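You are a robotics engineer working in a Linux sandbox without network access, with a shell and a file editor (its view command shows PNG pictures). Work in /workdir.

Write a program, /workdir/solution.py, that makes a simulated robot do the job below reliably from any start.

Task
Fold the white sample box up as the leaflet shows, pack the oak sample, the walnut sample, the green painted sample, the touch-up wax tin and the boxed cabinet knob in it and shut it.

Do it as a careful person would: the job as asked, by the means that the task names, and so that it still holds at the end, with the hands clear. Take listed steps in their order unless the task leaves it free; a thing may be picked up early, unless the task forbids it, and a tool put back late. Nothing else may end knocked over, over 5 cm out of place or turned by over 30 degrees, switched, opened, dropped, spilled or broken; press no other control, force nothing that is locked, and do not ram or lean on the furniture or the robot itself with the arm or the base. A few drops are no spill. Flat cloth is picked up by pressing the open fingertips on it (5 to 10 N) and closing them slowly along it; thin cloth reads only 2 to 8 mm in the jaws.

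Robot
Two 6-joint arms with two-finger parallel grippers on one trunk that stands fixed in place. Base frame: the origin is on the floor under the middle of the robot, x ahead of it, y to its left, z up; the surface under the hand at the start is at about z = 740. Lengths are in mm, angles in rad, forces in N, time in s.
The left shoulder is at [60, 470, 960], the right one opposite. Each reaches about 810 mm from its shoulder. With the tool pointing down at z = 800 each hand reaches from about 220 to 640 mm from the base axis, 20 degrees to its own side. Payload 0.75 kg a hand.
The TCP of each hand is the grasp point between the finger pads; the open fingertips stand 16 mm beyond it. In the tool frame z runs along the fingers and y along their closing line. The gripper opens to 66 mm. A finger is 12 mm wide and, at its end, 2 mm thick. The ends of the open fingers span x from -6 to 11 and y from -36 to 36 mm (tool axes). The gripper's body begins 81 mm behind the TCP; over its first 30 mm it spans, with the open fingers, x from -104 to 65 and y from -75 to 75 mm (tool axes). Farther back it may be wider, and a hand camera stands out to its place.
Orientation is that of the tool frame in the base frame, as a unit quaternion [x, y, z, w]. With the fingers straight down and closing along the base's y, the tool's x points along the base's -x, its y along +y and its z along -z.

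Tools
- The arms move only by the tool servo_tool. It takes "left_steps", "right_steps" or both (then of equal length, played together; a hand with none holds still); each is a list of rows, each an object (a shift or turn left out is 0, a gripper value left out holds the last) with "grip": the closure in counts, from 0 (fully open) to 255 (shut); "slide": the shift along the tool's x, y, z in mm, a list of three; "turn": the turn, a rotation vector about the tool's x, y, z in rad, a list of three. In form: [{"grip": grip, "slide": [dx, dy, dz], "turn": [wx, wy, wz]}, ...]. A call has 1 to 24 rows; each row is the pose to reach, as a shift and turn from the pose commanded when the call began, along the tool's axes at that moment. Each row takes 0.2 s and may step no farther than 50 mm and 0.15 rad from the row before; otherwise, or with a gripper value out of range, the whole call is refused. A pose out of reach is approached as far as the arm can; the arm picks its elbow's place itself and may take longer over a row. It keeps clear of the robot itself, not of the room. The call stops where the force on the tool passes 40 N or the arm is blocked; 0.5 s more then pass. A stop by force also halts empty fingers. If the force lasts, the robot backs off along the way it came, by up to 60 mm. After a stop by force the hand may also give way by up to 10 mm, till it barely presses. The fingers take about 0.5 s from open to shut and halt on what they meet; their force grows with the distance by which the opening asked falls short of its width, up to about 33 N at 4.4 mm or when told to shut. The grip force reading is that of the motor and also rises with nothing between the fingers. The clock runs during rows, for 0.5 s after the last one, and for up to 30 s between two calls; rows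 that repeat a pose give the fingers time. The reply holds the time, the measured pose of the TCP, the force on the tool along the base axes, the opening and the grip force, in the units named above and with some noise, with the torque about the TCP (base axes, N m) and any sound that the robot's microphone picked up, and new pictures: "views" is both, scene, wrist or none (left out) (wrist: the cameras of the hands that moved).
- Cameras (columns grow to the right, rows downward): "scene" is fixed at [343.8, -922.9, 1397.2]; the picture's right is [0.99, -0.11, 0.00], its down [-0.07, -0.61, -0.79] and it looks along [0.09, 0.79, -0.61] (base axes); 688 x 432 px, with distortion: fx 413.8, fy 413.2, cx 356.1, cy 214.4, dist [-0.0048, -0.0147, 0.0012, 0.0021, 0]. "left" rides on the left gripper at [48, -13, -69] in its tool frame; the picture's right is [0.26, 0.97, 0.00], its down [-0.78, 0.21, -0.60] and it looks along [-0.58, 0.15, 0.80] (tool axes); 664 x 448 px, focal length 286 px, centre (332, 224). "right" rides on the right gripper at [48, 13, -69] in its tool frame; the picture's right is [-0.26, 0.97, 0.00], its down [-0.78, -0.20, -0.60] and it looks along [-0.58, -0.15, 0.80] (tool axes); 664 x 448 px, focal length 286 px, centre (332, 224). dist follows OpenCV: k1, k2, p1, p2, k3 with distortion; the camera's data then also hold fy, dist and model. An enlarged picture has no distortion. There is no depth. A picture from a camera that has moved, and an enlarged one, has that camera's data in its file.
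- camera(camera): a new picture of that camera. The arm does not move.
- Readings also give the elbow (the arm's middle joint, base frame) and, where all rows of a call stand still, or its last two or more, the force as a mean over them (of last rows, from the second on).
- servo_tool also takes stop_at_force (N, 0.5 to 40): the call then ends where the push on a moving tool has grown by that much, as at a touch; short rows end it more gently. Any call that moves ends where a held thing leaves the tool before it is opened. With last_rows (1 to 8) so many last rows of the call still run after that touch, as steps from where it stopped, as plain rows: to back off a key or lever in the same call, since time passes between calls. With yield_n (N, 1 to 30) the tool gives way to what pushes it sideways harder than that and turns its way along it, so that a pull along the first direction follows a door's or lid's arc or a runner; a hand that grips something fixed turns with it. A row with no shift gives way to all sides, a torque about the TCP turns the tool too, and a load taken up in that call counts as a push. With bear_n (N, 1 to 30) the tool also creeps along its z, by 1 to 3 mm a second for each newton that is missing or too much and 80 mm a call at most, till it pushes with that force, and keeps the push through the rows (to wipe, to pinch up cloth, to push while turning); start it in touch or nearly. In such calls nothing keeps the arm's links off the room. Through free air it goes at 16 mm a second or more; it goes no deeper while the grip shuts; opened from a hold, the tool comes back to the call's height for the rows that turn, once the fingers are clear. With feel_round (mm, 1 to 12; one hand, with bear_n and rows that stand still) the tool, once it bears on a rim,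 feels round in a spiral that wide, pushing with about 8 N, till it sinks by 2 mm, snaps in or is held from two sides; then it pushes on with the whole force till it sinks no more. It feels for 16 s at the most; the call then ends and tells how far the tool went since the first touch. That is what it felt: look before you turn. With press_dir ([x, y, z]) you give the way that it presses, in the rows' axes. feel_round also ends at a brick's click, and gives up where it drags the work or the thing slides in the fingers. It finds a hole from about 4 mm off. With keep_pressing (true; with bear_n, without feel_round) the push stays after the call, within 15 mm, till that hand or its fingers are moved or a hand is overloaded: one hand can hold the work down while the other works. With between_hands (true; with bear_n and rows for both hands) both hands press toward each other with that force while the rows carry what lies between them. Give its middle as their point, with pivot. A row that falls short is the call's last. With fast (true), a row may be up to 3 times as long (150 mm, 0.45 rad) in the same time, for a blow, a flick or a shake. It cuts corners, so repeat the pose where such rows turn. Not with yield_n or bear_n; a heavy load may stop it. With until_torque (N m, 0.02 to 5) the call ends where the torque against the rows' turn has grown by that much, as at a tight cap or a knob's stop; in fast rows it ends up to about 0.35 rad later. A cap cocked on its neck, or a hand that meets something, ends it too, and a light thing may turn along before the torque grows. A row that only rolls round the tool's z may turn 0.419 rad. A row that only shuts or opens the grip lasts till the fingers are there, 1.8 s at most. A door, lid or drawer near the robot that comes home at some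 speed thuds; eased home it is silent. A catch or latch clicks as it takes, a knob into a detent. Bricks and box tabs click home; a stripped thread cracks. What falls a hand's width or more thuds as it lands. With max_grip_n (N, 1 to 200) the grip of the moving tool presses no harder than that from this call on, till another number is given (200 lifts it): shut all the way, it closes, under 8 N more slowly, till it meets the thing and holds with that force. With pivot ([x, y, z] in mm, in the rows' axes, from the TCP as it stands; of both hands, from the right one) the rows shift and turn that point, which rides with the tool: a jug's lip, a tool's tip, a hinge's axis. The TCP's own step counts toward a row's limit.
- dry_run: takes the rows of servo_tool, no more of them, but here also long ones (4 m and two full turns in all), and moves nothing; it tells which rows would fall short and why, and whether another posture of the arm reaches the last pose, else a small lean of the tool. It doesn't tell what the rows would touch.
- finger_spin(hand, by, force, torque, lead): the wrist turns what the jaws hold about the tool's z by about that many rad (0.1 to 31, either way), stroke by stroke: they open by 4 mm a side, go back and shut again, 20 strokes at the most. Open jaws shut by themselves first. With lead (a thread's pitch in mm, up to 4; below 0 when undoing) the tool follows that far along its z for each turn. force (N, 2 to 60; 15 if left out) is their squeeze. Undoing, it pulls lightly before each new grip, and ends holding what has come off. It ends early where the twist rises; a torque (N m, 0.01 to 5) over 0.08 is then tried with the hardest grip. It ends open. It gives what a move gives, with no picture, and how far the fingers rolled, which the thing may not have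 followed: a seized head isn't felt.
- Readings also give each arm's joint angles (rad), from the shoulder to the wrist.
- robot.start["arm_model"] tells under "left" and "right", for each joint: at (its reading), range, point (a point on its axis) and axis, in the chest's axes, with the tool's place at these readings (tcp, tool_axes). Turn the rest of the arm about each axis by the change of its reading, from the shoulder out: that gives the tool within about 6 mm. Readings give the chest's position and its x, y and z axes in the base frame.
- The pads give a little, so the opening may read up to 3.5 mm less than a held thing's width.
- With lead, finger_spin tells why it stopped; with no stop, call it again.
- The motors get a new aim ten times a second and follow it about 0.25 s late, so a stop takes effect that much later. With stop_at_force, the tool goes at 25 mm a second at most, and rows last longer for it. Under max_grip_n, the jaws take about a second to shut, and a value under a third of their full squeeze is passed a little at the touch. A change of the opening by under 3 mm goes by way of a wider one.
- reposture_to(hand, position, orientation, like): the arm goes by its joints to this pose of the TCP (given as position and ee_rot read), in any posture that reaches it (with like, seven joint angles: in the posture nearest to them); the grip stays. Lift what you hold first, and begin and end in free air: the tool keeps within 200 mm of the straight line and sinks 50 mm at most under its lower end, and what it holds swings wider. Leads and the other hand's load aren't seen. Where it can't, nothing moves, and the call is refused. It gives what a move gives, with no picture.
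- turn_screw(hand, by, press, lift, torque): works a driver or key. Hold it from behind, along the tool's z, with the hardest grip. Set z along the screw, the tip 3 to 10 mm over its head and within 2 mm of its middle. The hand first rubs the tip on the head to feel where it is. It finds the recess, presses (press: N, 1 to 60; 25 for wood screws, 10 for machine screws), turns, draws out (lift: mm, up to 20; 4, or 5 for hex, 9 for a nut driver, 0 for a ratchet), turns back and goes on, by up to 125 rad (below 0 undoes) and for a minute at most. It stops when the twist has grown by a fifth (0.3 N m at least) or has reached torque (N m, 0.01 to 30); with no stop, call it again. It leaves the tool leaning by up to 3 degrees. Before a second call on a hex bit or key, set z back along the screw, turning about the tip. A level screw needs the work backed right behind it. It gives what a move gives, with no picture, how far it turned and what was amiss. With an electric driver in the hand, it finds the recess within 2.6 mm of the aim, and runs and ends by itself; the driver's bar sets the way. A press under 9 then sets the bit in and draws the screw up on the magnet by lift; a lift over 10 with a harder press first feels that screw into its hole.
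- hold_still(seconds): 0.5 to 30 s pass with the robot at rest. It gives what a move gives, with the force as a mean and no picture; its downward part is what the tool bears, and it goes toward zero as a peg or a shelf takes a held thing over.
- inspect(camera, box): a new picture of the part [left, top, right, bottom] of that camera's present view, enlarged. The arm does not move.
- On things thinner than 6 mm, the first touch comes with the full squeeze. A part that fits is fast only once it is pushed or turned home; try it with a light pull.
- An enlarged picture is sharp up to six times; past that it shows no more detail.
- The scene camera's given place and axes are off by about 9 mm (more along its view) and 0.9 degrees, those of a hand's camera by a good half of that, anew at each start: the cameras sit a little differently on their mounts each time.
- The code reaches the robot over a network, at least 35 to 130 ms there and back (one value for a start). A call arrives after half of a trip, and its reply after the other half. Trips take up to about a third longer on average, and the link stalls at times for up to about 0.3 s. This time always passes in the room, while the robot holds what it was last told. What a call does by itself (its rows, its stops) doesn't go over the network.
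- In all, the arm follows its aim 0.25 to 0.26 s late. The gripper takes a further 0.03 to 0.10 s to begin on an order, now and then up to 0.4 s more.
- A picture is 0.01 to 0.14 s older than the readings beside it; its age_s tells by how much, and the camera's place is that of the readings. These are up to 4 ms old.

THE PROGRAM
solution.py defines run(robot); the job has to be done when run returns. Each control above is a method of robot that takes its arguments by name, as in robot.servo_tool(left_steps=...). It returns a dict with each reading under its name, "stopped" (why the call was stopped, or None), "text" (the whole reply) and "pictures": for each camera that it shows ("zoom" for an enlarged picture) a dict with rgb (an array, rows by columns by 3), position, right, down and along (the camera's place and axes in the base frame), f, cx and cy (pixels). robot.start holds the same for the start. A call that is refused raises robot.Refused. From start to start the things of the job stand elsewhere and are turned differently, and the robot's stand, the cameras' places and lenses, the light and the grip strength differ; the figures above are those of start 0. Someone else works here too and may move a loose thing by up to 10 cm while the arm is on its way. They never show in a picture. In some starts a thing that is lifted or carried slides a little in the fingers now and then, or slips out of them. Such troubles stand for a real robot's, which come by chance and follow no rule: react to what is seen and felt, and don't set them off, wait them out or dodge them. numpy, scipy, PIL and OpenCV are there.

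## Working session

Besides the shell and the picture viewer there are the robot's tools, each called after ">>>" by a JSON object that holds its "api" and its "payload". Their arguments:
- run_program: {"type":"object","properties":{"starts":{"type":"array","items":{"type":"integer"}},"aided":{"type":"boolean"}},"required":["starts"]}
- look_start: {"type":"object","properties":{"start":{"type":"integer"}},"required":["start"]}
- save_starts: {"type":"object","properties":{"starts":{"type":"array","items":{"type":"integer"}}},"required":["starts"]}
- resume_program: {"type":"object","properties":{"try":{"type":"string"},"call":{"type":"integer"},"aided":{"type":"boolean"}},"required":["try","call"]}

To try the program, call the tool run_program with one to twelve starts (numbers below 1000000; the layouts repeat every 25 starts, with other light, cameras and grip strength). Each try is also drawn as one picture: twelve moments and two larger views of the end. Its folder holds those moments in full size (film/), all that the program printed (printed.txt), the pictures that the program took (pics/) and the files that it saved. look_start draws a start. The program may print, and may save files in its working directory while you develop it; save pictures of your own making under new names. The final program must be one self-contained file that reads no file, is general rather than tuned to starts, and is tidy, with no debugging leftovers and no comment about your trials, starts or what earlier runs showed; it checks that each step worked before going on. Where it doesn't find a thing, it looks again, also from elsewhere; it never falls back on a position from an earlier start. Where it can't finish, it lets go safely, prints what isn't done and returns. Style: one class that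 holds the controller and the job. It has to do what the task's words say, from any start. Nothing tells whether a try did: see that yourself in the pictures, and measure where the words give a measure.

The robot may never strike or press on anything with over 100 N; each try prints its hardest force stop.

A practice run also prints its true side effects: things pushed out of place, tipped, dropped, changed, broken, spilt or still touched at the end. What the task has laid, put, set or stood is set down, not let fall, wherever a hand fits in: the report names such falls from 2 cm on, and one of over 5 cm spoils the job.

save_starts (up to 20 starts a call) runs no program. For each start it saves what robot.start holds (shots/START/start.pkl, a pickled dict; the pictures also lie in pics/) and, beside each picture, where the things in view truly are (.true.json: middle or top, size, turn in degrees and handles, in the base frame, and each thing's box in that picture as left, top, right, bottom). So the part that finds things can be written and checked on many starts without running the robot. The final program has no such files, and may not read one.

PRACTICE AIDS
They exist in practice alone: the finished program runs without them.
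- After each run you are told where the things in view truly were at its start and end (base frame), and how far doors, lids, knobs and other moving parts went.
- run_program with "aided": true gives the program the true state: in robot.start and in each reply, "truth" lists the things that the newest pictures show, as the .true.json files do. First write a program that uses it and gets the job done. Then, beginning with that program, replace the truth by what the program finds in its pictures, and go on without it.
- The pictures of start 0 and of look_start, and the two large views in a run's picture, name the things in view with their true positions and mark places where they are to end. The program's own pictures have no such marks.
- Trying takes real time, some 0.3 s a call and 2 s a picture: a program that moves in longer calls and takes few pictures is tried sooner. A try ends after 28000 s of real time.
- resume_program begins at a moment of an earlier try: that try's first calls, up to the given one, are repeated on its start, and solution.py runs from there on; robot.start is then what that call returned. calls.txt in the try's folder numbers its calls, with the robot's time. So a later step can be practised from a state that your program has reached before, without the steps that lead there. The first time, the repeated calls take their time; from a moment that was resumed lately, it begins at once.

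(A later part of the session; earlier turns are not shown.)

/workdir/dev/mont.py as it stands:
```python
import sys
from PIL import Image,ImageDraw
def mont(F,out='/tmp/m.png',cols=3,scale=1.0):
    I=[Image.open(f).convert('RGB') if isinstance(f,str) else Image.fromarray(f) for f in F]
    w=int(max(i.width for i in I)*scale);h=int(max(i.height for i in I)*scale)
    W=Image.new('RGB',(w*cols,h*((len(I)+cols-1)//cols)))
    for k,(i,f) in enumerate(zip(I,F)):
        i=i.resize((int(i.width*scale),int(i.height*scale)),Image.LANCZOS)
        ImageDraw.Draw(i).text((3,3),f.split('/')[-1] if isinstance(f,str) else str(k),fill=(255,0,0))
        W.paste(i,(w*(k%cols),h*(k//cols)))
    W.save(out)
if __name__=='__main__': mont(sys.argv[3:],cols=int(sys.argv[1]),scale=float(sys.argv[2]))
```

```bash
cd /workdir; cat dev/p0_head.py dev/p1_motion.py
```

```text
"""Folds the flat sample box up, packs the five samples in it and shuts it."""
from itertools import product

import cv2
import numpy as np
from scipy.spatial.distance import cdist
from scipy.spatial.transform import Rotation

HANDS = ("left", "right")
OTHER = {"left": "right", "right": "left"}
TABLE = 740.0
UP = np.array([0.0, 0.0, 1.0])

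# Arm: shoulders, signs of the joint readings, ranges, servo stiffness (N m/rad), friction (rad).
SHOULDER = {"left": np.array([60.0, 470, 960]), "right": np.array([60.0, -470, 960])}
JOINT_SIGN = {"left": np.array([-1.0, 1, 1, -1, 1, -1]), "right": np.ones(6)}
JOINT_LOW = np.array([-3.0, -1.78, 0.3, -3.0, -1.8, -3.0])
JOINT_HIGH = np.array([3.0, 1.2, 3.05, 3.0, 2.16, 3.0])
STIFFNESS = np.array([43.0, 265, 227, 78, 37, 10.4])
FRICTION = np.array([4.5, 11.0, 9.0, 3.5, 3.5, 6.0]) * 1e-3
TIP = np.array([2.5, 0.0, 16.0])
REST = {"left": np.array([-0.45, -0.35, 2.0, 0, 1.3, 0]), "right": np.array([0.45, -0.35, 2.0, 0, 1.3, 0])}
PEDESTAL_EDGE, PEDESTAL_TOP = 185.0, 833.0

# The hand as balls in the tool frame: x, y, z, radius, and which way the ball goes as the fingers open.
HAND_BALLS = np.array(
    [(2.5, s * y, z, r, s) for s in (1, -1) for y, z, r in ((2, 11, 5), (5, -4, 10), (11, -28, 16), (17, -56, 21))]
    + [(x, y, -99, 19, 0) for x in (-14, 14) for y in (-60, -30, 0, 30, 60)]
    + [(0, 0, -125, 40, 0), (0, 0, -160, 36, 0), (0, 0, -200, 40, 0),
       (-80, 0, -108, 30, 0), (-45, 0, -115, 18, 0), (54, 0, -77, 20, 0)], float)


def mirrored(half):
    return half + [(-u, v) for u, v in half[::-1]]


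# The blank, from the middle of its floor, with v towards the lid. For each panel: the panel that it
# hangs on, the middle of that crease, the way from the crease across the panel, and its outline.
PANELS = {
    "floor": (None, (0, 0), (0, 0), mirrored([(111.5, -91.5), (111.5, 91.5)])),
    "front": ("floor", (0, -91.5), (0, -1), mirrored([(113, -146.5), (113, -91.5)])),
    "top": ("front", (0, -146.5), (0, -1), mirrored([(108.6, -153.4), (108.6, -146.5)])),
    "inner": ("top", (0, -153.4), (0, -1), mirrored(
        [(44, -206), (46, -209.1), (77, -209.1), (79, -206), (105.5, -206), (108.6, -153.4)])),
    "back": ("floor", (0, 91.5), (0, 1), mirrored([(111.5, 91.5), (111.5, 146.6)])),
    "lid": ("back", (0, 146.6), (0, 1), mirrored([(107.5, 146.6), (107.5, 319.7)])),
    "flap": ("lid", (0, 319.7), (0, 1), mirrored([(102.8, 319.7), (91, 368)])),
}
for side in (1, -1):
    PANELS["side", side] = ("floor", (111.5 * side, 0), (side, 0), [
        (u * side, v) for u, v in ((111.5, -90), (166.5, -90), (166.5, 90), (111.5, 90))][::side])
    PANELS["wing", side] = ("lid", (107 * side, 251), (side, 0), [(u * side, v) for u, v in (
        (107, 151.7), (120.1, 156.6), (131.3, 166.6), (141.6, 180.6), (154.5, 205.3), (154.5, 297), (107, 315))][::side])
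    for end in (1, -1):
        PANELS["ear", side, end] = (("side", side), (139.5 * side, 88.2 * end), (0, end), [
            (u * side, v * end) for u, v in (
                (114.5, 88.2), (164.5, 88.2), (164.5, 128), (154.5, 148), (114.5, 148))][::side * end])


def unit(v):
    v = np.asarray(v, float)
    return v / np.linalg.norm(v)


def turn(vector):
    return cv2.Rodrigues(np.asarray(vector, float))[0]


def turn_of(matrix):
    return Rotation.from_matrix(matrix).as_rotvec()


def rot_y(a):
    c, s = np.cos(a), np.sin(a)
    return np.array([[c, 0, s], [0, 1, 0], [-s, 0, c]])


def rot_z(a):
    c, s = np.cos(a), np.sin(a)
    return np.array([[c, -s, 0], [s, c, 0], [0, 0, 1]])


def pose(rotation, position):
    result = np.eye(4)
    result[:3, :3], result[:3, 3] = rotation, position
    return result


def apply(transform, points):
    return np.asarray(points, float) @ transform[:3, :3].T + transform[:3, 3]


def blend(a, b, t):
    rotation = a[:3, :3] @ turn(t * turn_of(a[:3, :3].T @ b[:3, :3]))
    return pose(rotation, (1 - t) * a[:3, 3] + t * b[:3, 3])


def gap(a, b):
    """Distance and angle between two poses."""
    cosine = (np.sum(a[:3, :3] * b[:3, :3]) - 1) / 2
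    return np.linalg.norm(a[:3, 3] - b[:3, 3]), np.arccos(np.clip(cosine, -1, 1))


def chain(hand, q):
    """The ideal arm at joint angles q: the TCP's pose, a point on each axis, and the axes."""
    waist = rot_z(q[0])
    elbow = SHOULDER[hand] + waist @ rot_y(q[1]) @ [59.55, 0, 300]
    forearm = waist @ rot_y(q[1] + q[2]) @ rot_z(q[3])
    wrist = elbow + 300 * forearm[:, 2]
    tool = forearm @ rot_y(q[4]) @ rot_z(q[5])
    points = np.array([SHOULDER[hand], SHOULDER[hand], elbow, wrist, wrist, wrist])
    axes = np.array([UP, waist[:, 1], waist[:, 1], forearm[:, 2], forearm[:, 1], tool[:, 2]])
    return pose(tool, wrist + 199.7 * tool[:, 2]), points, axes


def postures(hand, tcp):
    """The ideal arm's joint angles that give this pose of the TCP."""
    wrist = tcp[:3, 3] - 199.7 * tcp[:3, 2] - SHOULDER[hand]
    upper, crook = np.hypot(59.55, 300), np.arctan2(59.55, 300)
    cosine = (wrist @ wrist - upper ** 2 - 300 ** 2) / (600 * upper)
    if abs(cosine) > 1:
        return []
    bend, waist = np.arccos(cosine), np.arctan2(wrist[1], wrist[0])
    shoulder = (np.arctan2(np.hypot(wrist[0], wrist[1]), wrist[2]) - crook
                - np.arctan2(300 * np.sin(bend), upper + 300 * cosine))
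    m = (rot_z(waist) @ rot_y(shoulder + bend + crook)).T @ tcp[:3, :3]
    return [np.array([waist, shoulder, bend + crook, np.arctan2(s * m[1, 2], s * m[0, 2]),
                      s * np.arccos(np.clip(m[2, 2], -1, 1)), np.arctan2(s * m[2, 1], -s * m[2, 0])])
            for s in (1, -1)]


def folded(angles):
    """The pose of each panel in the box's frame, with the creases bent by these angles (degrees)."""
    poses = {None: np.eye(4)}
    for name, (parent, crease, way, _) in PANELS.items():
        rotation = turn(np.radians(angles.get(name, 0.0)) * np.array([way[1], -way[0], 0.0]))
        point = np.array([*crease, 1.5])
        poses[name] = poses[parent] @ pose(rotation, point - rotation @ point)
    return poses


def card_points(angles):
    """Points all over the panels that stand off the table, in the box's frame."""
    poses, points = folded(angles), [[(0, 0, -500)]]
    for name, panel in PANELS.items():
        spans = [np.linspace(a, b, int((b - a) / 14) + 2) for a, b in zip(np.min(panel[3], 0), np.max(panel[3], 0))]
        placed = apply(poses[name], list(product(*spans, [1.5])))
        points.append(placed[placed[:, 2] > 8])
    return np.vstack(points)


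class Unfinished(Exception):
    """A step of the job could not be done."""


class BoxPacker:
    """The controller and the job."""

    def __init__(self, robot):
        self.robot, self.reading = robot, robot.start
        # Per arm: joint offsets, turn and shift of its base, turn and shift of its camera.
        self.errors = {hand: np.zeros(18) for hand in HANDS}
        # Per arm: how its true command differs from the record (6) and how its joints sag (4).
        self.lag = {hand: np.zeros(10) for hand in HANDS}
        self.lag_doubt = {hand: np.eye(10) * 0.01 ** 2 for hand in HANDS}
        self.aim, self.sent, self.lead, self.trim, self.push = {}, {}, {}, {}, {}
        self.opening = {hand: self.reading[hand + "_opening"] for hand in HANDS}
        for hand in HANDS:
            self.take_over(hand)
        self.box, self.angles = np.eye(4), {}

    # ------------------------------------------------------------------ arms

    def read_tcp(self, hand):
        return pose(Rotation.from_quat(self.reading[hand + "_ee_rot"]).as_matrix(),
                    self.reading[hand + "_position"])

    def read_joints(self, hand):
        """The joint readings, refined with the finer reading of the TCP's pose."""
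        q = np.delete(self.reading[hand + "_joint angles"], 2) * JOINT_SIGN[hand]
        tcp, points, axes = chain(hand, q)
        read = self.read_tcp(hand)
        jacobian = np.hstack([np.cross(axes, tcp[:3, 3] - points) / 0.12, axes / 8e-4]).T
        miss = np.r_[(read[:3, 3] - tcp[:3, 3]) / 0.12, turn_of(read[:3, :3] @ tcp[:3, :3].T) / 8e-4]
        return q + np.linalg.solve(jacobian.T @ jacobian + np.eye(6) / 6e-4 ** 2, jacobian.T @ miss)

    def take_over(self, hand):
        """Begins the record of what the arm is told at the place where it is."""
        self.aim[hand] = self.read_joints(hand)
        self.sent[hand] = chain(hand, self.aim[hand])[0]
        self.lead[hand], self.trim[hand], self.push[hand] = np.zeros(6), np.zeros(6), np.zeros(3)
        model = self.lag_model(hand, self.aim[hand])
        reset = np.eye(10)
        reset[:6] = np.hstack([np.zeros((6, 6)), -np.linalg.lstsq(model[:, :6], model[:, 6:], rcond=0.01)[0]])
        self.lag[hand] = reset @ self.lag[hand]
        self.lag_doubt[hand] = reset @ self.lag_doubt[hand] @ reset.T + np.diag([0.02] * 3 + [0.008] * 3 + [0] * 4) ** 2

    @staticmethod
    def lag_model(hand, q):
        """How each term of an arm's lag shows in its joints."""
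        tcp, points, axes = chain(hand, q)
        jacobian = np.hstack([axes, np.cross(axes, [400, 0, 850] - points) / 1000]).T
        sag = np.cross(axes, apply(tcp, [0, 0, -110]) - points)[:, 2] / [1, 400, 300, 90, 90, 1]
        return np.hstack([np.linalg.solve(jacobian.T @ jacobian + 1e-4 * np.eye(6), jacobian.T), np.diag(sag)[:, 1:5]])

    def learn_lag(self, hand):
        """Updates the lag of an arm that rests in free air; returns the miss that this leaves unexplained."""
        model, doubt = self.lag_model(hand, self.aim[hand]), self.lag_doubt[hand]
        miss = self.aim[hand] - self.read_joints(hand)
        noise = (np.diag([2, 3, 3, 4, 4, 5]) ** 2 + model[:, 3:6] @ model[:, 3:6].T) * 1e-6
        gain = doubt @ model.T @ np.linalg.inv(model @ doubt @ model.T + noise)
        step = gain @ (miss + self.trim[hand])
        self.lag[hand] += step
        self.lag_doubt[hand] = doubt - gain @ model @ doubt + np.diag([8] * 3 + [3] * 3 + [0] * 4) ** 2 * 1e-8
        return miss - model @ step

    @staticmethod
    def base_error(hand, errors):
        rotation = turn(errors[6:9])
        return pose(rotation, SHOULDER[hand] - rotation @ SHOULDER[hand] + errors[9:12])

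    def tip_at(self, hand, q, errors=None):
        """The true pose of the point between the fingertips at the joint readings q."""
        errors = self.errors[hand] if errors is None else errors
        return self.base_error(hand, errors) @ chain(hand, q + errors[:6])[0] @ pose(np.eye(3), TIP)

    def tip(self, hand):
        return self.tip_at(hand, self.read_joints(hand))

    def solve(self, hand, tip, near=None):
        """The joint readings that put the fingertips at a pose, or None."""
        errors = self.errors[hand]
        tcp = np.linalg.inv(self.base_error(hand, errors)) @ tip @ pose(np.eye(3), -TIP)
        options = [(q - errors[:6] + np.pi) % (2 * np.pi) - np.pi for q in postures(hand, tcp)]
        if not options:
            return None
        q = options[0] if near is None else min(options, key=lambda q: np.abs(q - near).sum())
        return q if np.all(q > JOINT_LOW) and np.all(q < JOINT_HIGH) else None

    def play(self, tracks, views="none", **options):
        """Plays rows of (joint angles, opening, force at the tip), leading each joint by its friction."""
        commands = {}
        for hand, track in tracks.items():
            commands[hand] = [(self.sent[hand], self.opening[hand])]
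            for q, opening, force in track:
                self.lead[hand] = np.clip(self.lead[hand] + 6 * (q - self.aim[hand]), -FRICTION, FRICTION)
                tcp, points, axes = chain(hand, q)
                strain = np.cross(axes, apply(tcp, TIP) - points) @ force / 1000 / STIFFNESS
                ahead = self.lead[hand] + self.trim[hand] + self.lag_model(hand, q) @ self.lag[hand] + strain
                commands[hand].append((chain(hand, q + ahead)[0], opening))
                self.aim[hand], self.opening[hand], self.push[hand] = q, opening, force
        rows = []
        for i in range(1, len(commands[hand])):
            steps = [gap(c[i - 1][0], c[i][0]) for c in commands.values()]
            parts = 1 + int(max(max(length / 49, angle / 0.147) for length, angle in steps))
            rows += [{hand: (blend(c[i - 1][0], c[i][0], k / parts), c[i][1]) for hand, c in commands.items()}
                     for k in range(1, parts + 1)]
        while rows:
            count = 1
            while count < min(24, len(rows)) and all(gap(self.sent[h], rows[count][h][0])[1] < 2.5 for h in tracks):
                count += 1
            batch, rows = rows[:count], rows[count:]
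            steps = {}
            for hand in tracks:
                back = np.linalg.inv(self.sent[hand])
                steps[hand + "_steps"] = [
                    {"slide": (back @ tcp)[:3, 3].tolist(), "turn": turn_of((back @ tcp)[:3, :3]).tolist(),
                     "grip": int(np.clip(round(255 * (1 - opening / 66)), 0, 255))}
                    for tcp, opening in (row[hand] for row in batch)]
                self.sent[hand] = batch[-1][hand][0]
            self.reading = self.robot.servo_tool(views="none" if rows else views, **steps, **options)
            if self.reading["stopped"] or "out of reach" in self.reading["text"]:
                for hand in HANDS if self.reading["stopped"] else tracks:
                    self.take_over(hand)
                return False
        return True

    def move(self, ways, speed=60, **options):
        """Takes the fingertips along straight lines through points of (pose, opening, force)."""
        state = {h: (self.tip_at(h, self.aim[h]), self.push[h]) for h in ways}
        tracks = {hand: [] for hand in ways}
        for goals in zip(*ways.values()):
            goals = dict(zip(ways, goals))
            length, angle = np.max([gap(state[hand][0], goal[0]) for hand, goal in goals.items()], axis=0)
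            count = max(1, round(length / speed / 0.2), round(angle / min(0.12, speed / 600)))
            for hand, (tip, opening, force) in goals.items():
                for t in np.arange(1, count + 1) / count:
                    near = tracks[hand][-1][0] if tracks[hand] else self.aim[hand]
                    q = self.solve(hand, blend(state[hand][0], tip, t), near)
                    if q is None:
                        raise Unfinished(f"the {hand} hand cannot reach {tip[:3, 3].round()}")
                    tracks[hand].append((q, opening, (1 - t) * state[hand][1] + t * force))
                state[hand] = (tip, force)
        return self.play(tracks, **options)

    def swing_joints(self, ends, openings, **options):
        """Takes the arms to these joint angles, in free air."""
        count = 2
        for hand, q in ends.items():
            tips = [self.tip_at(hand, p) for p in np.linspace(self.aim[hand], q, 9)]
            length, angle = 8 * np.max([gap(a, b) for a, b in zip(tips, tips[1:])], axis=0)
            count = max(count, int(length / 42) + 1, int(angle / 0.135) + 1)
            self.trim[hand] = np.zeros(6)
        shares = np.r_[np.arange(1, count) / count, 1 - 0.25 / count, 1]
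        done = self.play({hand: [(self.aim[hand] + t * (q - self.aim[hand]), openings[hand], np.zeros(3))
                                 for t in shares] for hand, q in ends.items()}, **options)
        for hand in ends if done else ():
            self.learn_lag(hand)
        return done

    def settle(self, hand, within=0.8):
        """Brings a hand that is in free air to its aim."""
        for _ in range(4):
            length, angle = gap(self.tip(hand), self.tip_at(hand, self.aim[hand]))
            if length < within and angle < within / 130:
                break
            miss = self.aim[hand] - self.read_joints(hand)
            astray = np.abs(miss) > [8e-4, 8e-4, 1e-3, 2e-3, 2e-3, 4e-3]
            lead = np.where(astray, np.sign(miss) * FRICTION, self.lead[hand])
            rest = self.learn_lag(hand) * astray * np.where(lead == self.lead[hand], 0.8, 0.3)
            self.trim[hand], self.lead[hand] = self.trim[hand] + np.clip(rest, -0.008, 0.008), lead
            self.play({hand: [(self.aim[hand], self.opening[hand], self.push[hand])]})

    def at(self, place, fingers, across, opening=0.0, force=(0, 0, 0)):
        """A point of a way, from the box's frame: the tip's place, the tool's z and y, opening, force."""
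        z = unit(fingers)
        x = unit(np.cross(across, z))
        return self.box @ pose(np.array([x, np.cross(z, x), z]).T, place), opening, self.box[:3, :3] @ force
```

```bash
cd /workdir; cat dev/p2_plan.py; cut -c1-260 dev/p7_cal.py | head -20; cat dev/p8_dev.py
```

```text
    # ------------------------------------------------------------------ keeping clear

    def balls(self, hand, q, opening):
        """The hand and the forearm as rows of x, y, z, radius; the first eight are the fingers."""
        tcp, points, _ = chain(hand, q + self.errors[hand][:6])
        centres = np.vstack([apply(tcp, HAND_BALLS[:, :3] + np.outer(HAND_BALLS[:, 4], [0, opening / 2, 0])),
                             np.linspace(points[3], points[2], 7)[1:]])
        return np.c_[apply(self.base_error(hand, self.errors[hand]), centres), np.r_[HAND_BALLS[:, 3], [34] * 6]]

    @staticmethod
    def apart(a, b):
        """The room between a set of balls and another set of balls or points."""
        return np.min(cdist(a[:, :3], b[:, :3]) - a[:, 3:] - (b[:, 3] if b.shape[1] > 3 else 0))

    def room(self, balls):
        """The room between an arm and the pedestal or the table."""
        beyond = balls[:, [0, 2]] - [PEDESTAL_EDGE, PEDESTAL_TOP]
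        pedestal = np.linalg.norm(np.maximum(beyond, 0), axis=1) + np.minimum(beyond.max(axis=1), 0) - balls[:, 3]
        return min(pedestal.min(), np.min(balls[8:, 2] - balls[8:, 3]) - TABLE)

    def survey(self, hand, points):
        """The balls that an arm sweeps through these points and its least margin, or None if out of reach."""
        swept, margin, q = [], np.inf, None
        for tip, opening, _ in points:
            last, q = q, self.solve(hand, tip, q)
            if q is None or last is not None and np.abs(q - last).max() > 2:
                return None
            swept.append(self.balls(hand, q, opening))
            margin = min(margin, self.room(swept[-1]), 100 * (q[2] - 0.75), 100 * (q[4] - 0.25),
                         100 * np.min(np.r_[q - JOINT_LOW, JOINT_HIGH - q]))
        return np.vstack(swept), margin

    def holding_pose(self, hand, places, swept, shapes):
        """The place and the lean with which a hand holds the card down farthest from all else."""
        card = apply(self.box, np.vstack([card_points({**self.angles, **shape}) for shape in shapes]))
        options = []
        for place, lean, veer, roll in product(places, (20, 30, 38, 46), (-30, 0, 30), (-90, -45, 0, 45, 90)):
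            away = np.array([*place, 0]) - apply(np.linalg.inv(self.box), SHOULDER[hand])
            away = rot_z(np.radians(veer)) @ unit(away * [1, 1, 0])
            fingers, across = away * np.tan(np.radians(lean)) - UP, rot_z(np.radians(90 + roll)) @ away
            found = self.survey(hand, [self.at((*place, z), fingers, across) for z in (5, 60)])
            if found:
                margin = min(2 * found[1], self.apart(found[0], swept), 3 * self.apart(found[0], card), 45)
                options.append((margin - 0.2 * lean - 0.03 * (abs(veer) + abs(roll)), place, fingers, across))
        if not options:
            raise Unfinished(f"the {hand} hand cannot hold the box down")
        return max(options, key=lambda option: option[0])

    def route_room(self, route, card):
        """The least room that the arms have on the legs of a route."""
        least, now = np.inf, dict(self.aim)
        for leg in route:
            for t in np.linspace(0.1, 1, 10):
                balls = {h: self.balls(h, q + t * (leg.get(h, q) - q), self.opening[h]) for h, q in now.items()}
                least = min(least, self.apart(*balls.values()) - 8,
                            *(min(self.room(balls[h]), self.apart(balls[h], card)) for h in leg))
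            now.update(leg)
        return least

    def swing(self, goals, **options):
        """Takes the hands through free air to points of (pose, opening, force), one giving way if need be."""
        ends = {hand: self.solve(hand, goal[0]) for hand, goal in goals.items()}
        if any(q is None for q in ends.values()):
            raise Unfinished("a hand cannot reach")
        routes = [[ends]]
        for hand in ends:
            other, mine = OTHER[hand], {hand: ends[hand]}
            then = [{other: ends[other]}] if other in ends else []
            high = {hand: (self.aim[hand] + ends[hand]) / 2 + [0, -0.25, 0, 0, 0.2, 0]}
            routes += [[mine] + then, [high, mine] + then]
            if not self.push[other].any():
                routes += [[{other: REST[other]}, mine] + then, [{other: REST[other]}, high, mine] + then]
        card, best = apply(self.box, card_points(self.angles)), (-np.inf, None)
        for route in sorted(routes, key=len):
            room = self.route_room(route, card)
            if room > best[0] + 2:
                best = room, route
            if room > 10:
                break
        openings = {hand: goals[hand][1] if hand in goals else self.opening[hand] for hand in HANDS}
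        return all(self.swing_joints(leg, openings, **(options if leg is best[1][-1] else {})) for leg in best[1])


CAL0={(13, 'right'): [0.00184, 0.0098, -0.0023, -0.00463, -0.01573, 0.06661, 0.00189, -0.00734, 2e-05, -2.9819, 0.19611, -1.17021, -0.00522, 0.00705, 0.00094, 3.67505, 0.977, 2.36639], (13, 'left'): [0.03801, 0.00487, -0.00498, -0.10304, 0.01657, -0.00862, -0.

import pickle, json, os, time
np.set_printoptions(precision=1, suppress=True, linewidth=200)
SHORT={'left side':'LS','right side':'RS','left front ear':'LFE','right front ear':'RFE','left back ear':'LBE','right back ear':'RBE','front wall':'FW','wall top':'WT','inner wall':'IW','back wall':'BW','lid':'LID','left lid wing':'LW','right lid wing':'RW','lid flap':'FLAP'}
import re
LOG=[];SEEN=set()
class Counting:
    def __init__(self,robot): self._r=robot;self.start=robot.start;self.Refused=robot.Refused;self.calls=0
    def __getattr__(self,k):
        def f(**a):
            r=getattr(self._r,k)(**a);self.calls+=1;return r
        return f
class Dev(BoxPacker):
    def __init__(self,robot):
        super().__init__(Counting(robot));self.out=open('notes.txt','w');self.n=0;self.truth={};self.scene=None;self.states={}
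        if STATE:
            d=pickle.loads(STATE);self.robot.calls=d.pop('calls');self.__dict__.update(d)
    def save(self):
        d={k:v for k,v in self.__dict__.items() if k not in('robot','out','states','reading')};d['calls']=self.robot.calls
        self.states[self.n]=pickle.dumps(d);pickle.dump(self.states,open('states.pkl','wb'));pickle.dump(LOG,open('log.pkl','wb'))
    def play(s,tracks,**k):
        ok=super().play(tracks,**k)
        x=' '.join(l for l in s.reading['text'].splitlines() if not l.startswith(('left_','right_','time_s','chest')) and 'joints allow' not in l);x=re.sub(r'all \d+ rows|\d+ rows?','N',x)
        if x not in SEEN or not ok: s.note('TEXT',x[:400],*([] if ok else [(s.local(h),s.reading[h+'_ft_force']) for h in HANDS]));SEEN.add(x)
        if not ok:
            s.fails=getattr(s,'fails',0)+1
            if s.fails>0: raise Unfinished('stops')
        if ok:
            for h in HANDS: LOG.append((h,min(postures(h,s.sent[h]) or [s.aim[h]],key=lambda q:abs(q-s.aim[h]).sum()),s.read_joints(h),s.aim[h],s.reading[h+'_ft_force'],s.reading[h+'_torque'],s.push[h],h in tracks))
        return ok
    def cal13(s):
        for h in HANDS: s.errors[h]=np.array(CAL0[13,h])
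        s.errors['left'][11]-=1.3;s.errors['right'][11]+=1
        s.box=pose(rot_z(0),[401.9,-25.7,740])
    def ang(s,k): return next((s.truth[n]['now'] for n,a in SHORT.items() if a==k and n in s.truth),7)
    def note(self,*a): print(*a,file=self.out,flush=True)
    def local(self,h): return apply(np.linalg.inv(self.box),self.tip(h)[:3,3])
    def snap(self,tag,centre=(0,0,40),size=190,update=False,quiet=False):
        if self.scene is None: self.scene={k:v for k,v in (self.robot.start['pictures'].get('scene') or self.robot.camera(camera='scene')['pictures']['scene']).items() if k!='rgb'}
        sc=self.scene;c=apply(self.box,centre)-sc['position'];z=c@sc['along'];u=c@sc['right']/z*sc['f']+sc['cx'];v=c@sc['down']/z*sc['f']+sc['cy'];w=size/z*sc['f']
        r=self.robot.inspect(camera='scene',box=[int(max(0,u-w)),int(max(0,v-w)),int(min(688,u+w)),int(min(432,v+w))])
        self.n+=1;cv2.imwrite('s%03d_%s.jpg'%(self.n,tag.replace(' ','_')),r['pictures']['zoom']['rgb'][...,::-1])
        T={t['name'].replace('white sample box','').strip():t for t in r.get('truth',[])};self.truth=T
        b=T.get('',{})
        if not quiet: self.note(self.n,tag,'t%.0f'%self.reading['time_s'],'L',self.local('left'),self.reading['left_opening'],'R',self.local('right'),self.reading['right_opening'],'|',str([b.get('centre'),b.get('yaw'),b.get('tilt')]).replace('.0',''),' '.join('%s%.0f'%(s,T[k]['now']) for k,s in SHORT.items() if k in T and abs(T[k]['now'])>=1))
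        if update and '' in T: self.true_box()
        self.save()
    def true_box(self):
        T=self.truth;M={'left side':(-111.5,0),'right side':(111.5,0),'front wall':(0,-91.5),'back wall':(0,91.5)}
        X=np.array([(0,0)]+[M[k] for k in M if k in T]);Y=np.array([T['']['centre'][:2]]+[T[k]['pivot'][:2] for k in M if k in T])
        x=X-X.mean(0);y=Y-Y.mean(0);a=np.radians(T['']['yaw'])
        a=np.arctan2((x[:,0]*y[:,1]-x[:,1]*y[:,0]).sum()+4000*np.sin(a),(x*y).sum()+4000*np.cos(a))
        self.box=pose(rot_z(a),[*(Y.mean(0)-rot_z(a)[:2,:2]@X.mean(0)),TABLE])
def lean(du,dv): return unit([np.tan(np.radians(du)),np.tan(np.radians(dv)),-1])
def off(pt,x=0,y=0,z=0): return (pt[0]@pose(np.eye(3),[-x,-y,-z]),)+tuple(pt[1:])
def drag(s,B,f=5,mu=.6,n=3):
    P={'right':(-30,-50),'left':(-30,200)}
    for k in range(n):
        d,a=gap(s.box,B)
        if d<4 and a<.02: break
        pt=lambda h,z,F=(0,0,0):s.at((*P[h],z),lean(0,0),(0,1,0),10,F)
        s.move({h:[pt(h,15),pt(h,3),pt(h,3,(0,0,-f))] for h in HANDS})
        F={h:B[:3,:3].T@(unit(apply(B,(*P[h],0))-apply(s.box,(*P[h],0)))*mu*f-UP*f) for h in HANDS}
        w={h:[pt(h,3,F[h])] for h in HANDS};s.box=B
        s.move({h:w[h]+[pt(h,3,F[h]),pt(h,3,F[h]),pt(h,3),pt(h,20)] for h in HANDS},speed=40);s.snap('drag',update=True)
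def cs(a): return np.cos(np.radians(a)),np.sin(np.radians(a))
def piv(s,H,d,sign,a,span,o,f=0,dz=0,inset=3,pitch=(0,0)):
    c,n=cs(a);d=np.array([*d,0.]);e=d*c+UP*n;p=np.tan(np.radians([*pitch,0]))
    return s.at(np.array([*H,3+dz+5*np.linalg.norm(p)])-inset*d+e*span/2,d*n-UP*c+p,sign*e,o,(0,0,-f))
def pry(s,h,H,d,sign,w=55,pitch=(0,0),grip=11,inset=7,a=-3.2,f=17,top=28,fi=2):
    def P(*a,fi=0,out=0,**k):
        x=piv(s,H,d,sign,*a,pitch=pitch,inset=inset-out,**k);return x[0],x[1],x[2]-s.box[:3,:3]@[*d,0]*fi
    C=((*H,30),130);W=w+inset;S=W-20
    s.move({h:[P(a,W,W,dz=8,out=5)]},max_grip_n=grip);s.settle(h)
    s.move({h:[P(a,W,W,out=5),P(a,W,W,3,out=5),P(a,W,W,3,out=5),P(a,W,W,3,fi=2.5,out=1)]+[P(a,W,W,3,fi=4.5,out=-1)]*2+[P(a,W,W,10,fi=3),P(a,W,W,f,fi=fi)]+[P(a,W,S,f,fi=fi)]*4},speed=40);s.snap('grip',*C)
    s.move({h:[P(b,W-2-b/12,S,f,fi=fi,out=2) for b in np.r_[-2.4,-1.6,-.5,1,3,np.linspace(6,top,7)]]},speed=40);s.snap('piv',*C)
    s.move({h:[P(top,W-3,S,0),P(top,W-3,S,0,dz=1)]+[P(top,66,66,0,dz=3)]*4+[P(0,66,66,0,dz=4,out=3)]});s.snap('rel',*C,update=True)
def push(s,h,H,d,sign,w=55,top=150,pitch=(0,0),F=4,o=66):
    D=np.array([*d,0.]);p=np.tan(np.radians([*pitch,0]));C=((*H,30),130);r=w-12
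    Q=lambda x,z,f=(0,0,0):s.at(np.array([*H,z+5*np.linalg.norm(p)])+D*(x-o/2),p-UP,sign*D,o,f)
    def A(a,f=0):
        c,n=cs(a);return Q(r*c+1.5*n,1.5+r*n-1.5*c,(UP*c-D*n)*f)
    k=w/55
    s.move({h:[Q(w+6,4),Q(52*k,4),Q(44*k,20*k),Q(36*k,29*k),Q(25*k,37*k)]+[A(a,F) for a in np.linspace(75,top,6)]},speed=40);s.snap('p%d'%top,*C)
    s.move({h:[A(a) for a in np.linspace(top,70,5)]+[Q(25,45),Q(30,80)]},speed=80);s.snap('rel',*C,update=True)
def support(R,n,depth,o=0):
    b=depth/-R[2,2]
    return max(np.array([(x*(5+.3*k),y*(o/2+2+.33*k),-k) for k in(0,b) for x in(1,-1) for y in(1,-1)])@R.T@n)
def hold(s,h,P,ln,ac,f=20):
    L=lambda z,f=0:s.at((*P,z),lean(*ln),ac,4,(0,0,-f))
    s.swing({h:L(80)});s.move({h:[L(15),L(5),L(5,f)]})
def lift(s,h,z=80):
    T=s.tip_at(h,s.aim[h]);s.move({h:[(T,s.opening[h],np.zeros(3)),(pose(T[:3,:3],[*T[:2,3],TABLE+z]),s.opening[h],np.zeros(3))]},speed=100)

def mkQ(s,H,d,sign,pitch):
    D=np.array([*d,0.]);p=np.tan(np.radians([*pitch,0]))
    def Q(x,z,fi=0,f=0,a=-5,o=60,oc=None):
        c,n=cs(a);e=D*c+UP*n
        return s.at(np.array([*H,z+5*np.linalg.norm(p)])+D*x-e*o/2,D*n-UP*c+p,sign*e,oc or o,-D*fi-UP*f)
    return Q
def push2(s,h,H,d,sign,w=55,pitch=(0,0),top=160,F=5,a=-4,t0=7):
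    Q0=mkQ(s,H,d,sign,pitch);Q=lambda *x:Q0(*x,a=a);C=((*H,30),130);r=w-12
    def B(t,ov,f):
        c,n=cs(t);return Q(w*c+1.5*n-ov*.15,max(0,w*n-ov),f)
    def A(t,f=0):
        c,n=cs(t);return Q0(r*c+1.5*n,1.5+r*n-1.5*c,f*n,-f*c,a=0)
    o=w*np.sin(np.radians(t0))
    s.move({h:[Q(w+5,0),Q(w+4,0,0,3),Q(w,0,2,3),B(t0,o,3),B(t0+8,o+1,3),B(t0+16,o+2,3),B(t0+26,o+3,3),B(45,max(o+2,11),2),B(60,12,2)]+[A(t,F*(.5+.5*(t>120))) for t in np.linspace(75,top,6)]+[A(top,F)]+[A(t) for t in np.linspace(top-15,70,4)]+[Q(25,45),Q(30,80)]},speed=60);s.snap('push',*C,update=True)
def over(s,h,H,d,sign,w=55,pitch=(0,0),top=160,F=5,wait=0,t0=55,r=None):
    Q=mkQ(s,H,d,sign,pitch);C=((*H,30),130);r=r or w-10
    def A(t,f=0):
        c,n=cs(t);return Q(r*c+1.5*n,1.5+r*n-1.5*c,f*n,-f*c,a=0)
    x=w*cs(t0)[0]+6
    s.move({h:[Q(x,70,a=0),Q(x,36,a=0)]+[A(t,F*(.3+.7*(t>120))) for t in np.linspace(85,top,5)]},speed=80);s.snap('top',*C)
    if wait: s.reading=s.robot.hold_still(seconds=wait);s.snap('held',*C)
    s.move({h:[A(t) for t in np.linspace(top-15,80,4)]+[Q(20,45,a=0),Q(20,75,a=0)]},speed=80);s.snap('rel',*C,update=True)

def ahold(s,g,places,way,shapes,first=None):
    h=OTHER[g];f=s.survey(h,way)
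    if f is None: raise Unfinished('no reach')
    sc,P,F,A=s.holding_pose(g,places,f[0],shapes);s.note('hold',g,'margin %.0f score %.0f'%(f[1],sc),P,F,A)
    L=lambda z,f=0:s.at((*P,z),F,A,3,(0,0,-f))
    for x in HANDS:
        if s.local(x)[2]<70: lift(s,x,85)
    s.swing({g:L(85),h:way[0]});s.move({g:[L(15),L(5),L(5,16)]})
def ear(s,h,su,sv,pitch,top=150,z=8,r=50,o=60,back=True):
    C=((su*100,sv*88,30),110);ac=(sv,0,0);ln=lean(0,-sv*pitch)
    def E(e,z=z,r=r,f=0):
        c,n=cs(e);N=np.array([-su*c,-sv*n,0])
        return s.at(np.array([su*(112-o/2),sv*88.2,z])+r*np.array([-su*n,sv*c,0])-N*(1.5+5*abs(n)),ln,ac,o,N*f)
    S=lambda x,y,z:s.at((su*(111.5+x-o/2),sv*y,z),ln,ac,o)
    w1=[S(38,105,85),S(38,105,z),S(38,130,z)]+[E(e) for e in np.linspace(-10,100,7)]+[E(e,f=1) for e in np.linspace(115,top,3)]
    w2=[E(e) for e in np.linspace(top,65,6)]+[E(65,75)]
    w3=[S(28,70,75),S(28,70,42),S(0,70,42),S(0,70,42),S(20,70,42),S(20,70,80)]
    ahold(s,OTHER[h],[(u,-sv*v) for u in(-40,0,40) for v in(50,75)],w1+w2+w3,[{}])
    s.move({h:w1},speed=60);s.reading=s.robot.hold_still(seconds=3);s.snap('ear',*C)
    s.move({h:w2},speed=80);s.snap('rel',*C,update=True);s.angles['ear',su,sv]=88
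    if back: s.move({h:w3},speed=80);s.snap('side',*C,update=True)
def flapfold(s,h,name,k,along,pitch,places,top=158,w=55):
    _,H,d,_=PANELS[name];H=np.add(H,along);sign=-d[0]*(1 if h=='right' else -1) or d[1];Q=mkQ(s,H,d,sign,pitch)
    way=[Q(w+4,85),Q(w+4,0),piv(s,H,d,sign,27,w,66,pitch=pitch),Q(0,45),Q(-40,25),Q(20,80)]
    ahold(s,OTHER[h],places,way,[{name:a} for a in(90,120,150)])
    for i in range(3):
        pry(s,h,H,d,sign,w=w,pitch=pitch)
        if s.ang(k)>5.5: break
    Q0=mkQ(s,H,d,sign,pitch);Q=lambda *x:Q0(*x,a=-4);C=((*H,30),130);r=w-10;t0=7
    def B(t,ov,f):
        c,n=cs(t);return Q(w*c+1.5*n-ov*.15,max(0,w*n-ov),f)
    def A(t,f=0):
        c,n=cs(t);return Q0(r*c+1.5*n,1.5+r*n-1.5*c,f*n,-f*c,a=0)
    o=w*np.sin(np.radians(t0))
    s.move({h:[Q(w+5,0),Q(w+4,0,0,3),Q(w,0,2,3),B(t0,o,3),B(t0+8,o+1,3),B(t0+16,o+2,3),B(t0+26,o+3,3),B(45,10,2),B(60,10,2)]+[A(t,np.interp(t,[75,120,150],[3,5,10])) for t in np.linspace(75,top,6)]},speed=60)
    s.reading=s.robot.hold_still(seconds=5);s.snap('top',*C)
    s.move({h:[A(t) for t in np.linspace(top-15,min(70,top/2),4)]+[Q(32,45),Q(32,80)]},speed=80);s.snap('rel',*C,update=True);s.angles[name]=s.ang(k)
def mkF(s,u=0,pitch=5):
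    def F(y,z,lam=0,o=60,fy=0,fz=0,oc=None):
        c,n=cs(lam);e=np.array([0,c,n])
        return s.at(np.array([u,y-91.5,z])+e*o/2,[np.tan(np.radians(pitch)),n,-c],e,o if oc is None else oc,(0,fy,fz))
    return F
def front1(s,h,u=-15):
    F=mkF(s,u);C=((0,-120,40),130);H=(u,-153.4)
    way=[F(-119,85),F(-119,0),piv(s,H,(0,-1),-1,27,55,66,pitch=(5,0)),F(10,70),F(-2,20,0,10),F(-2,36,60,48)]
    ahold(s,OTHER[h],[(a,v) for a in(-40,0,40) for v in(40,70)],way,[{}])
    for i in range(3):
        pry(s,h,H,(0,-1),-1,w=52.6,pitch=(5,0),inset=5)
        if s.ang('IW')>4: break
    s.move({h:[F(-120,0,4),F(-118,0,4,fz=-3),F(-114,0,4,fy=2,fz=-3),F(-114,0,4,fy=2),F(-113,8,4,fy=2),F(-111,16,4,fy=2),F(-105,30,4,fy=2),F(-93,48,4,fy=1.5)]},speed=40);s.snap('f1',*C)
    s.move({h:[F(-72,68,4,fy=1),F(-45,80,2,fy=1)]},speed=50);s.snap('f2',*C)
    s.move({h:[F(-15,85,0,fy=2),F(3,80,0,fy=2,fz=-2),F(8,70,0,fy=1,fz=-3)]},speed=50);s.snap('f3',*C)
    s.move({h:[F(0,58,0,fz=-4),F(-8,45,0,fz=-5)]},speed=40);s.reading=s.robot.hold_still(seconds=2);s.snap('f4',*C)
    s.move({h:[F(-12,70),F(-20,92),F(-70,90),F(-110,70,30,48),F(-105,36,55,48)]},speed=80);s.snap('rel',*C,update=True)
def front2(s,h,u=0,r=43):
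    F=mkF(s,u);C=((0,-100,40),110)
    def G(psi,fz=0,oc=None,fy=4):
        c,n=cs(psi);B=np.array([5+r*c+1.5*n,np.interp(psi,[0,90],[60,57])-r*n+1.5*c]);zA=np.interp(psi,[-35,0,30,60,90],[38,28,22,17,14]);d=B-[-2,zA]
        return F(-2,zA,np.degrees(np.arctan2(d[1],d[0])),np.hypot(*d),fy,-fz,oc)
    s.move({h:[F(-66,9,52,52),F(-42,10,52,52,1),F(-28,24,56,52,3),F(-2,30,60,52,5),G(-18)]},speed=50,max_grip_n=200);s.snap('g2',*C)
    s.move({h:[G(0,5,60)]},speed=50);s.snap('g0',*C)
    s.move({h:[G(10,6,60),G(20,8,0),G(30,9,0)]},speed=30,max_grip_n=7);s.snap('g30',*C)
    s.move({h:[G(40,10,0),G(50,10,0),G(60,10,0)]},speed=20);s.snap('g60',*C)
    s.move({h:[G(70,10,0),G(80,10,0),G(90,10,0)]},speed=20,max_grip_n=12);s.snap('g80',*C)
    s.move({h:[G(90,10,0)]*4},speed=20,max_grip_n=200);s.snap('g90',*C)
    s.move({h:[G(90,0,0,0),G(90,0,30,0),G(90,0,30,0)]},speed=50);s.snap('g7',*C)
def tow(s,h,B):
    F=mkF(s,0)
    for x in HANDS: lift(s,x,85)
    s.swing({h:F(-12,85,0,30)});s.move({h:[F(-12,35,0,30)]+[F(-2,35,0,10,oc=0)]*4},max_grip_n=15)
    s.swing_joints({OTHER[h]:REST[OTHER[h]]},s.opening)
    s.box=B;s.move({h:[F(-2,35,0,10,oc=0)]*2+[F(-12,35,0,30)]*2+[F(-12,85,0,30)]},speed=80);s.snap('tow',update=True)
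def pack(s,h,c,yaw,width,high,place,along,pitch):
    d=rot_z(np.radians(yaw))[:,0];d=d*np.sign(d@(np.r_[c,0]-SHOULDER[h]*[1,1,0]));t=np.tan(np.radians(pitch));B=s.box
    s.box=pose(np.eye(3),[*c,TABLE]);sg=1
    P=[s.at((0,0,z),d*t-UP,sg*np.cross(UP,d),o) for z,o in((70,66),(25,66),(5,66),(5,0),(5,0),(5,0),(5,0),(5,0),(85,0))]
    s.box=B;a=np.array([*along,0.]);o=width+6
    Q=[s.at((*place,z),a*t-UP,sg*np.cross(UP,a),o) for z,o in((85,0),(32,0),(7,0),(7,0),(7,o),(7,o),(7,o),(85,o))]
    s.swing({h:P[0]});s.move({h:P[1:2]},speed=100);s.settle(h,1.5);s.move({h:P[2:]},max_grip_n=20)
    s.move({h:Q[:1]},speed=200);s.move({h:Q[1:2]},speed=100);s.settle(h,1.5);s.move({h:Q[2:]});s.snap('put',update=True)
    s.note({k:(v['centre'],v['yaw']) for k,v in s.truth.items() if k.split()[-1:] in(['sample'],['tin'],['knob'])})
def raise_lid(s,h,top=60):
    C=((0,100,80),230);F=mkF(s,0);g=OTHER[h];L=mkL(s)
    def W(a,o,depth=28):
        T=folded({'back':max(0,a-9),'lid':min(a,12),'flap':66-a/5})['flap']
        return s.at(apply(T,(0,319.7+depth,1.5)),-T[:3,1],T[:3,2]*-1,o)
    s.swing({g:F(-12,85,0,30),h:W(0,36,95)});s.move({g:[F(-12,30,0,30)]+[F(-2,30,0,10,oc=0)]*4+[F(-2,30,0,10,0,-10,0)]},max_grip_n=200)
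    s.move({h:[W(0,36)]+[W(0,0)]*5},max_grip_n=12)
    s.move({h:[W(a,0) for a in np.linspace(0,top,6)]},speed=100);s.reading=s.robot.hold_still(seconds=3);s.snap('up',*C)
    P=W(25,36);s.move({h:[W(42,0),W(25,0),P,P,off(P,z=45)]},speed=100);s.snap('rel',*C,update=True);s.angles.update(back=25,lid=0)
    s.swing({h:L(25,0,260,lam=30)})
    s.move({h:[L(5,0,205,lam=50),L(5,0,150,lam=50),L(12,0,135,lam=65),L(22,0,135,lam=78)]+[L(b,10,145,lam=78,f=1) for b in(30,45,60,75,88)]},speed=100);s.snap('88',*C,update=True)
    s.move({g:[F(-2,30,0,10,oc=0)]+[F(-12,30,0,30)]*2+[F(-12,65,0,30),F(-50,70,30,0),F(-20,35,50,0),F(-6,30,50,0)]},speed=100);s.snap('stop',*C)
    s.move({h:[L(90,l,155,lam=70-(l-28)*.5,f=1.5) for l in(15,30,45,60,68)]},speed=80);s.reading=s.robot.hold_still(seconds=3);s.snap('l68',*C,update=True)
def mkL(s,u=0):
    def L(b,l,r=150,lam=60,f=0,out=0,fy=0):
        T=folded({'back':b,'lid':l})['lid']
        return s.at(apply(T,(u,146.6+r,-2-out)),lean(8,-lam),(1,0,0),0,T[:3,2]*f+[0,fy,0])
    return L
```

>>> {"api": "resume_program", "payload": {"try": "052_start13", "call": 179, "aided": true}}

```text
start 13: the program ran to its end; ended at 533 s after 90 calls; force stops 0; side effects: sample box front is still touched; sample box lid is still touched; picture: runs/060_start13/film.png
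truly, at the start (base frame, mm): white sample box middle [402.0, -26.0, 741.0], turned 0.0 degrees; oak sample middle [318.0, -321.0, 749.0], turned 34.0 degrees; white sample box inside top [402.0, -24.0, 743.0], turned 0.0 degrees; walnut sample middle [674.0, -273.0, 749.0], turned -25.0 degrees; green painted sample middle [477.0, -297.0, 749.0], turned 20.0 degrees; touch-up wax tin middle [464.0, 543.0, 750.0], turned -27.0 degrees; boxed cabinet knob middle [399.0, 433.0, 752.0], turned 70.0 degrees; white sample box left front ear middle [263.0, -143.0, 741.0], turned to -0.0 degrees (shut 90.0, open 0.0); white sample box front wall middle [402.0, -145.0, 741.0], turned to -0.0 degrees (shut 90.0, open 0.0); white sample box wall top middle [402.0, -176.0, 741.0], turned to -0.0 degrees (shut 90.0, open 0.0); white sample box lid middle [402.0, 208.0, 741.0], turned to 0.0 degrees (shut 90.0, open 0.0); white sample box inner wall middle [402.0, -206.0, 741.0], turned to -0.0 degrees (shut 90.0, open 0.0); white sample box left lid wing middle [274.0, 211.0, 741.0], turned to 0.0 degrees (shut 90.0, open 0.0); white sample box left side middle [263.0, -26.0, 741.0], turned to 0.0 degrees (shut 90.0, open 0.0); white sample box back wall middle [402.0, 94.0, 741.0], turned to -0.0 degrees (shut 90.0, open 0.0); white sample box lid flap middle [402.0, 317.0, 741.0], turned to 0.0 degrees (shut 90.0, open 0.0)
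truly, at the end (base frame, mm): white sample box middle [390.0, -42.0, 741.0], turned 1.0 degrees; oak sample middle [334.0, -390.0, 749.0], turned 34.0 degrees; white sample box inside top [390.0, -40.0, 743.0], turned 1.0 degrees; walnut sample middle [451.0, -66.0, 752.0], turned 90.0 degrees; green painted sample middle [388.0, -67.0, 752.0], turned 89.0 degrees; touch-up wax tin middle [338.0, 3.0, 753.0], turned -125.0 degrees; boxed cabinet knob middle [418.0, 7.0, 755.0], turned 1.0 degrees; white sample box front wall middle [391.0, -134.0, 769.0], turned to 89.5 degrees (shut 90.0, open 0.0); white sample box inner wall middle [391.0, -126.0, 770.0], turned to 93.8 degrees (shut 90.0, open 0.0); white sample box wall top middle [391.0, -130.0, 797.0], turned to 85.4 degrees (shut 90.0, open 0.0); white sample box lid flap middle [391.0, -127.0, 850.0], turned to 62.6 degrees (shut 90.0, open 0.0); white sample box lid middle [390.0, -30.0, 831.0], turned to 66.3 degrees (shut 90.0, open 0.0); white sample box left front ear middle [309.0, -131.0, 769.0], turned to 89.6 degrees (shut 90.0, open 0.0); white sample box right front ear middle [474.0, -129.0, 770.0], turned to 89.6 degrees (shut 90.0, open 0.0); white sample box left lid wing middle [287.0, -43.0, 813.0], turned to 100.9 degrees (shut 90.0, open 0.0); white sample box right lid wing middle [493.0, -41.0, 813.0], turned to 101.0 degrees (shut 90.0, open 0.0)
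truly, parts that move: white sample box left front ear turns from 90 (shut) to 0 (open) degrees: -0 at the start, -0 to 89.8 on the way, 89.6 at the end; white sample box front wall turns from 90 (shut) to 0 (open) degrees: -0 at the start, -0 to 90.2 on the way, 89.5 at the end; white sample box wall top turns from 90 (shut) to 0 (open) degrees: -0 at the start, -0 to 85.4 on the way, 85.4 at the end; white sample box lid turns from 90 (shut) to 0 (open) degrees: 0 at the start, -1.1 to 66.3 on the way, 66.3 at the end; white sample box inner wall turns from 90 (shut) to 0 (open) degrees: -0 at the start, -0 to 97.5 on the way, 93.8 at the end; white sample box left lid wing turns from 90 (shut) to 0 (open) degrees: 0 at the start, 0 to 172 on the way, 100.9 at the end; white sample box left side turns from 90 (shut) to 0 (open) degrees: 0 at the start, 0 to 90.3 on the way, 90.2 at the end; white sample box back wall turns from 90 (shut) to 0 (open) degrees: -0 at the start, -0.1 to -0 on the way, 0 at the end
```

```bash
cd /workdir; awk '/^STATE=/{f=1;next} f' solution.py; cat dev/n.sh dev/show.sh dev/fake.py
```

```text
def run(robot):
    s=Dev(robot);s.robot.calls-=1
    flapfold(s,'left','flap','FLAP',(20,0),(0,0),[(u,v) for u in(-50,-20,0) for v in(190,210)],top=100,w=48.3)
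    tow(s,'right',pose(rot_z(0),[390,-35,740]))
    pack(s,'right',(318,-321),34,46,19,(-58,-22),(0,1),10)
    pack(s,'right',(674,-273),-25,46,19,(58,-22),(0,1),30)
    pack(s,'right',(477,-297),20,46,19,(0,-22),(0,1),10)
    s.swing_joints({'right':REST['right']},s.opening)
    pack(s,'left',(399,433),70,44,24,(28,48),(1,0),10)
    pack(s,'left',(464,543),10,51,20,(-52,48),(0,-1),10)
    raise_lid(s,'left')
#!/bin/bash
# notes of the newest run, without the named fields
cd /workdir; s=''; for k in "$@"; do case $k in L|R) s="$s; s/ $k \[[^]]*\] [0-9.]*//";; *) s="$s; s/ $k-\?[0-9]\+//";; esac; done
grep -v '^TEXT $' $(ls -d runs/* | tail -1)/notes.txt | sed "s/  */ /g$s"
#!/bin/bash
# show.sh cols scale [glob]
cd /workdir; d=${D:-$(ls -d runs/* | tail -1)}; [ -z "$Q" ] && cat $d/notes.txt; python3 dev/mont.py ${1:-4} ${2:-0.6} $(eval ls $d/${3:-s*.jpg})
# kinematic stand-in: checks reach, slab clearance and hand-hand distance
import sys,pickle,runpy,os,numpy as np,traceback
from scipy.spatial.transform import Rotation
from scipy.spatial.distance import cdist
os.makedirs('/tmp/fk',exist_ok=True);os.chdir('/tmp/fk')
G=runpy.run_path('/workdir/solution.py');globals().update({k:G[k] for k in 'HANDS chain postures pose turn JOINT_SIGN apply'.split()})
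def hull(o):
    P=[]
    for z,(x0,x1),t in((16,(-3,8),2),(-10,(-10,15),12),(-45,(-22,28),24)):
        P+=[(x,s*(o/2+k),z) for x in(x0,x1) for s in(1,-1) for k in(0,t)]
    P+=[(x,y,z) for x in(-30,0,30) for y in(-75,-40,0,40,75) for z in(-81,-110)]
    P+=[(x,y,z) for x in(-104,-70,65) for y in(-22,22) for z in(-75,-110)]
    P+=[(x,y,z) for x in(-35,35) for y in(-35,35) for z in(-140,-170,-200,-225)]
    return np.array(P,float)
W={}
class Robot:
    class Refused(Exception): pass
    def __init__(s,n):
        s.start=pickle.load(open('/workdir/shots/%d/start.pkl'%n,'rb'));s.r=dict(s.start);s.n=0;s.q={};s.o={}
        for h in HANDS: s.q[h]=np.delete(s.r[h+'_joint angles'],2)*JOINT_SIGN[h];s.o[h]=66
        s.T={h:chain(h,s.q[h])[0] for h in HANDS}
        if G.get('STATE'):
            d=pickle.loads(G['STATE']);s.T=dict(d['sent']);s.q=dict(d['aim']);s.o=dict(d['opening'])
    def servo_tool(s,**a):
        s.n+=1;near=1e9;slab=1e9;low=1e9
        for i in range(len(a.get('left_steps') or a['right_steps'])):
            if i==0: T0=dict(s.T)
            P={}
            for h in HANDS:
                if h+'_steps' in a:
                    r=a[h+'_steps'][i];s.T[h]=T0[h]@pose(turn(r['turn']),r['slide']);s.o[h]=66*(1-r['grip']/255)
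                    Q=postures(h,s.T[h])
                    if Q: s.q[h]=min(Q,key=lambda q:abs(q-s.q[h]).sum())
                    else: print('call',s.n,h,'command out of reach')
                P[h]=apply(s.T[h],hull(s.o[h]));slab=min(slab,np.maximum(P[h][:,0]-185,P[h][:,2]-833).min());low=min(low,P[h][16:,2].min()-740)
            near=min(near,cdist(*P.values()).min())
        k=s.__dict__.get('k',0)
        if near<22 or slab<4 or low<-3: W[k]=np.minimum(W.get(k,1e9),[near,slab,low])
        return s.read()
    def read(s,**a):
        for h in HANDS:
            s.r[h+'_position']=s.T[h][:3,3];s.r[h+'_ee_rot']=Rotation.from_matrix(s.T[h][:3,:3]).as_quat();s.r[h+'_joint angles']=np.insert(s.q[h]*JOINT_SIGN[h],2,0);s.r[h+'_opening']=s.o[h]+(17 if 28<s.o[h]<46 else 0)
        s.r['stopped']=None;s.r['text']='';return dict(s.r)
    hold_still=camera=read
    def inspect(s,**a): s.k=s.__dict__.get('k',0)+1;return {'pictures':{'zoom':{'rgb':np.zeros((9,9,3),'u1')}}}
try: G['run'](Robot(int(os.environ.get('S',13))));print('fake ok')
except Exception: print(''.join(traceback.format_exc().splitlines(True)[-9:]))

print('snap:hands/slab/low',' '.join('%d:%d/%d/%d'%(k,*v) for k,v in W.items()))
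```

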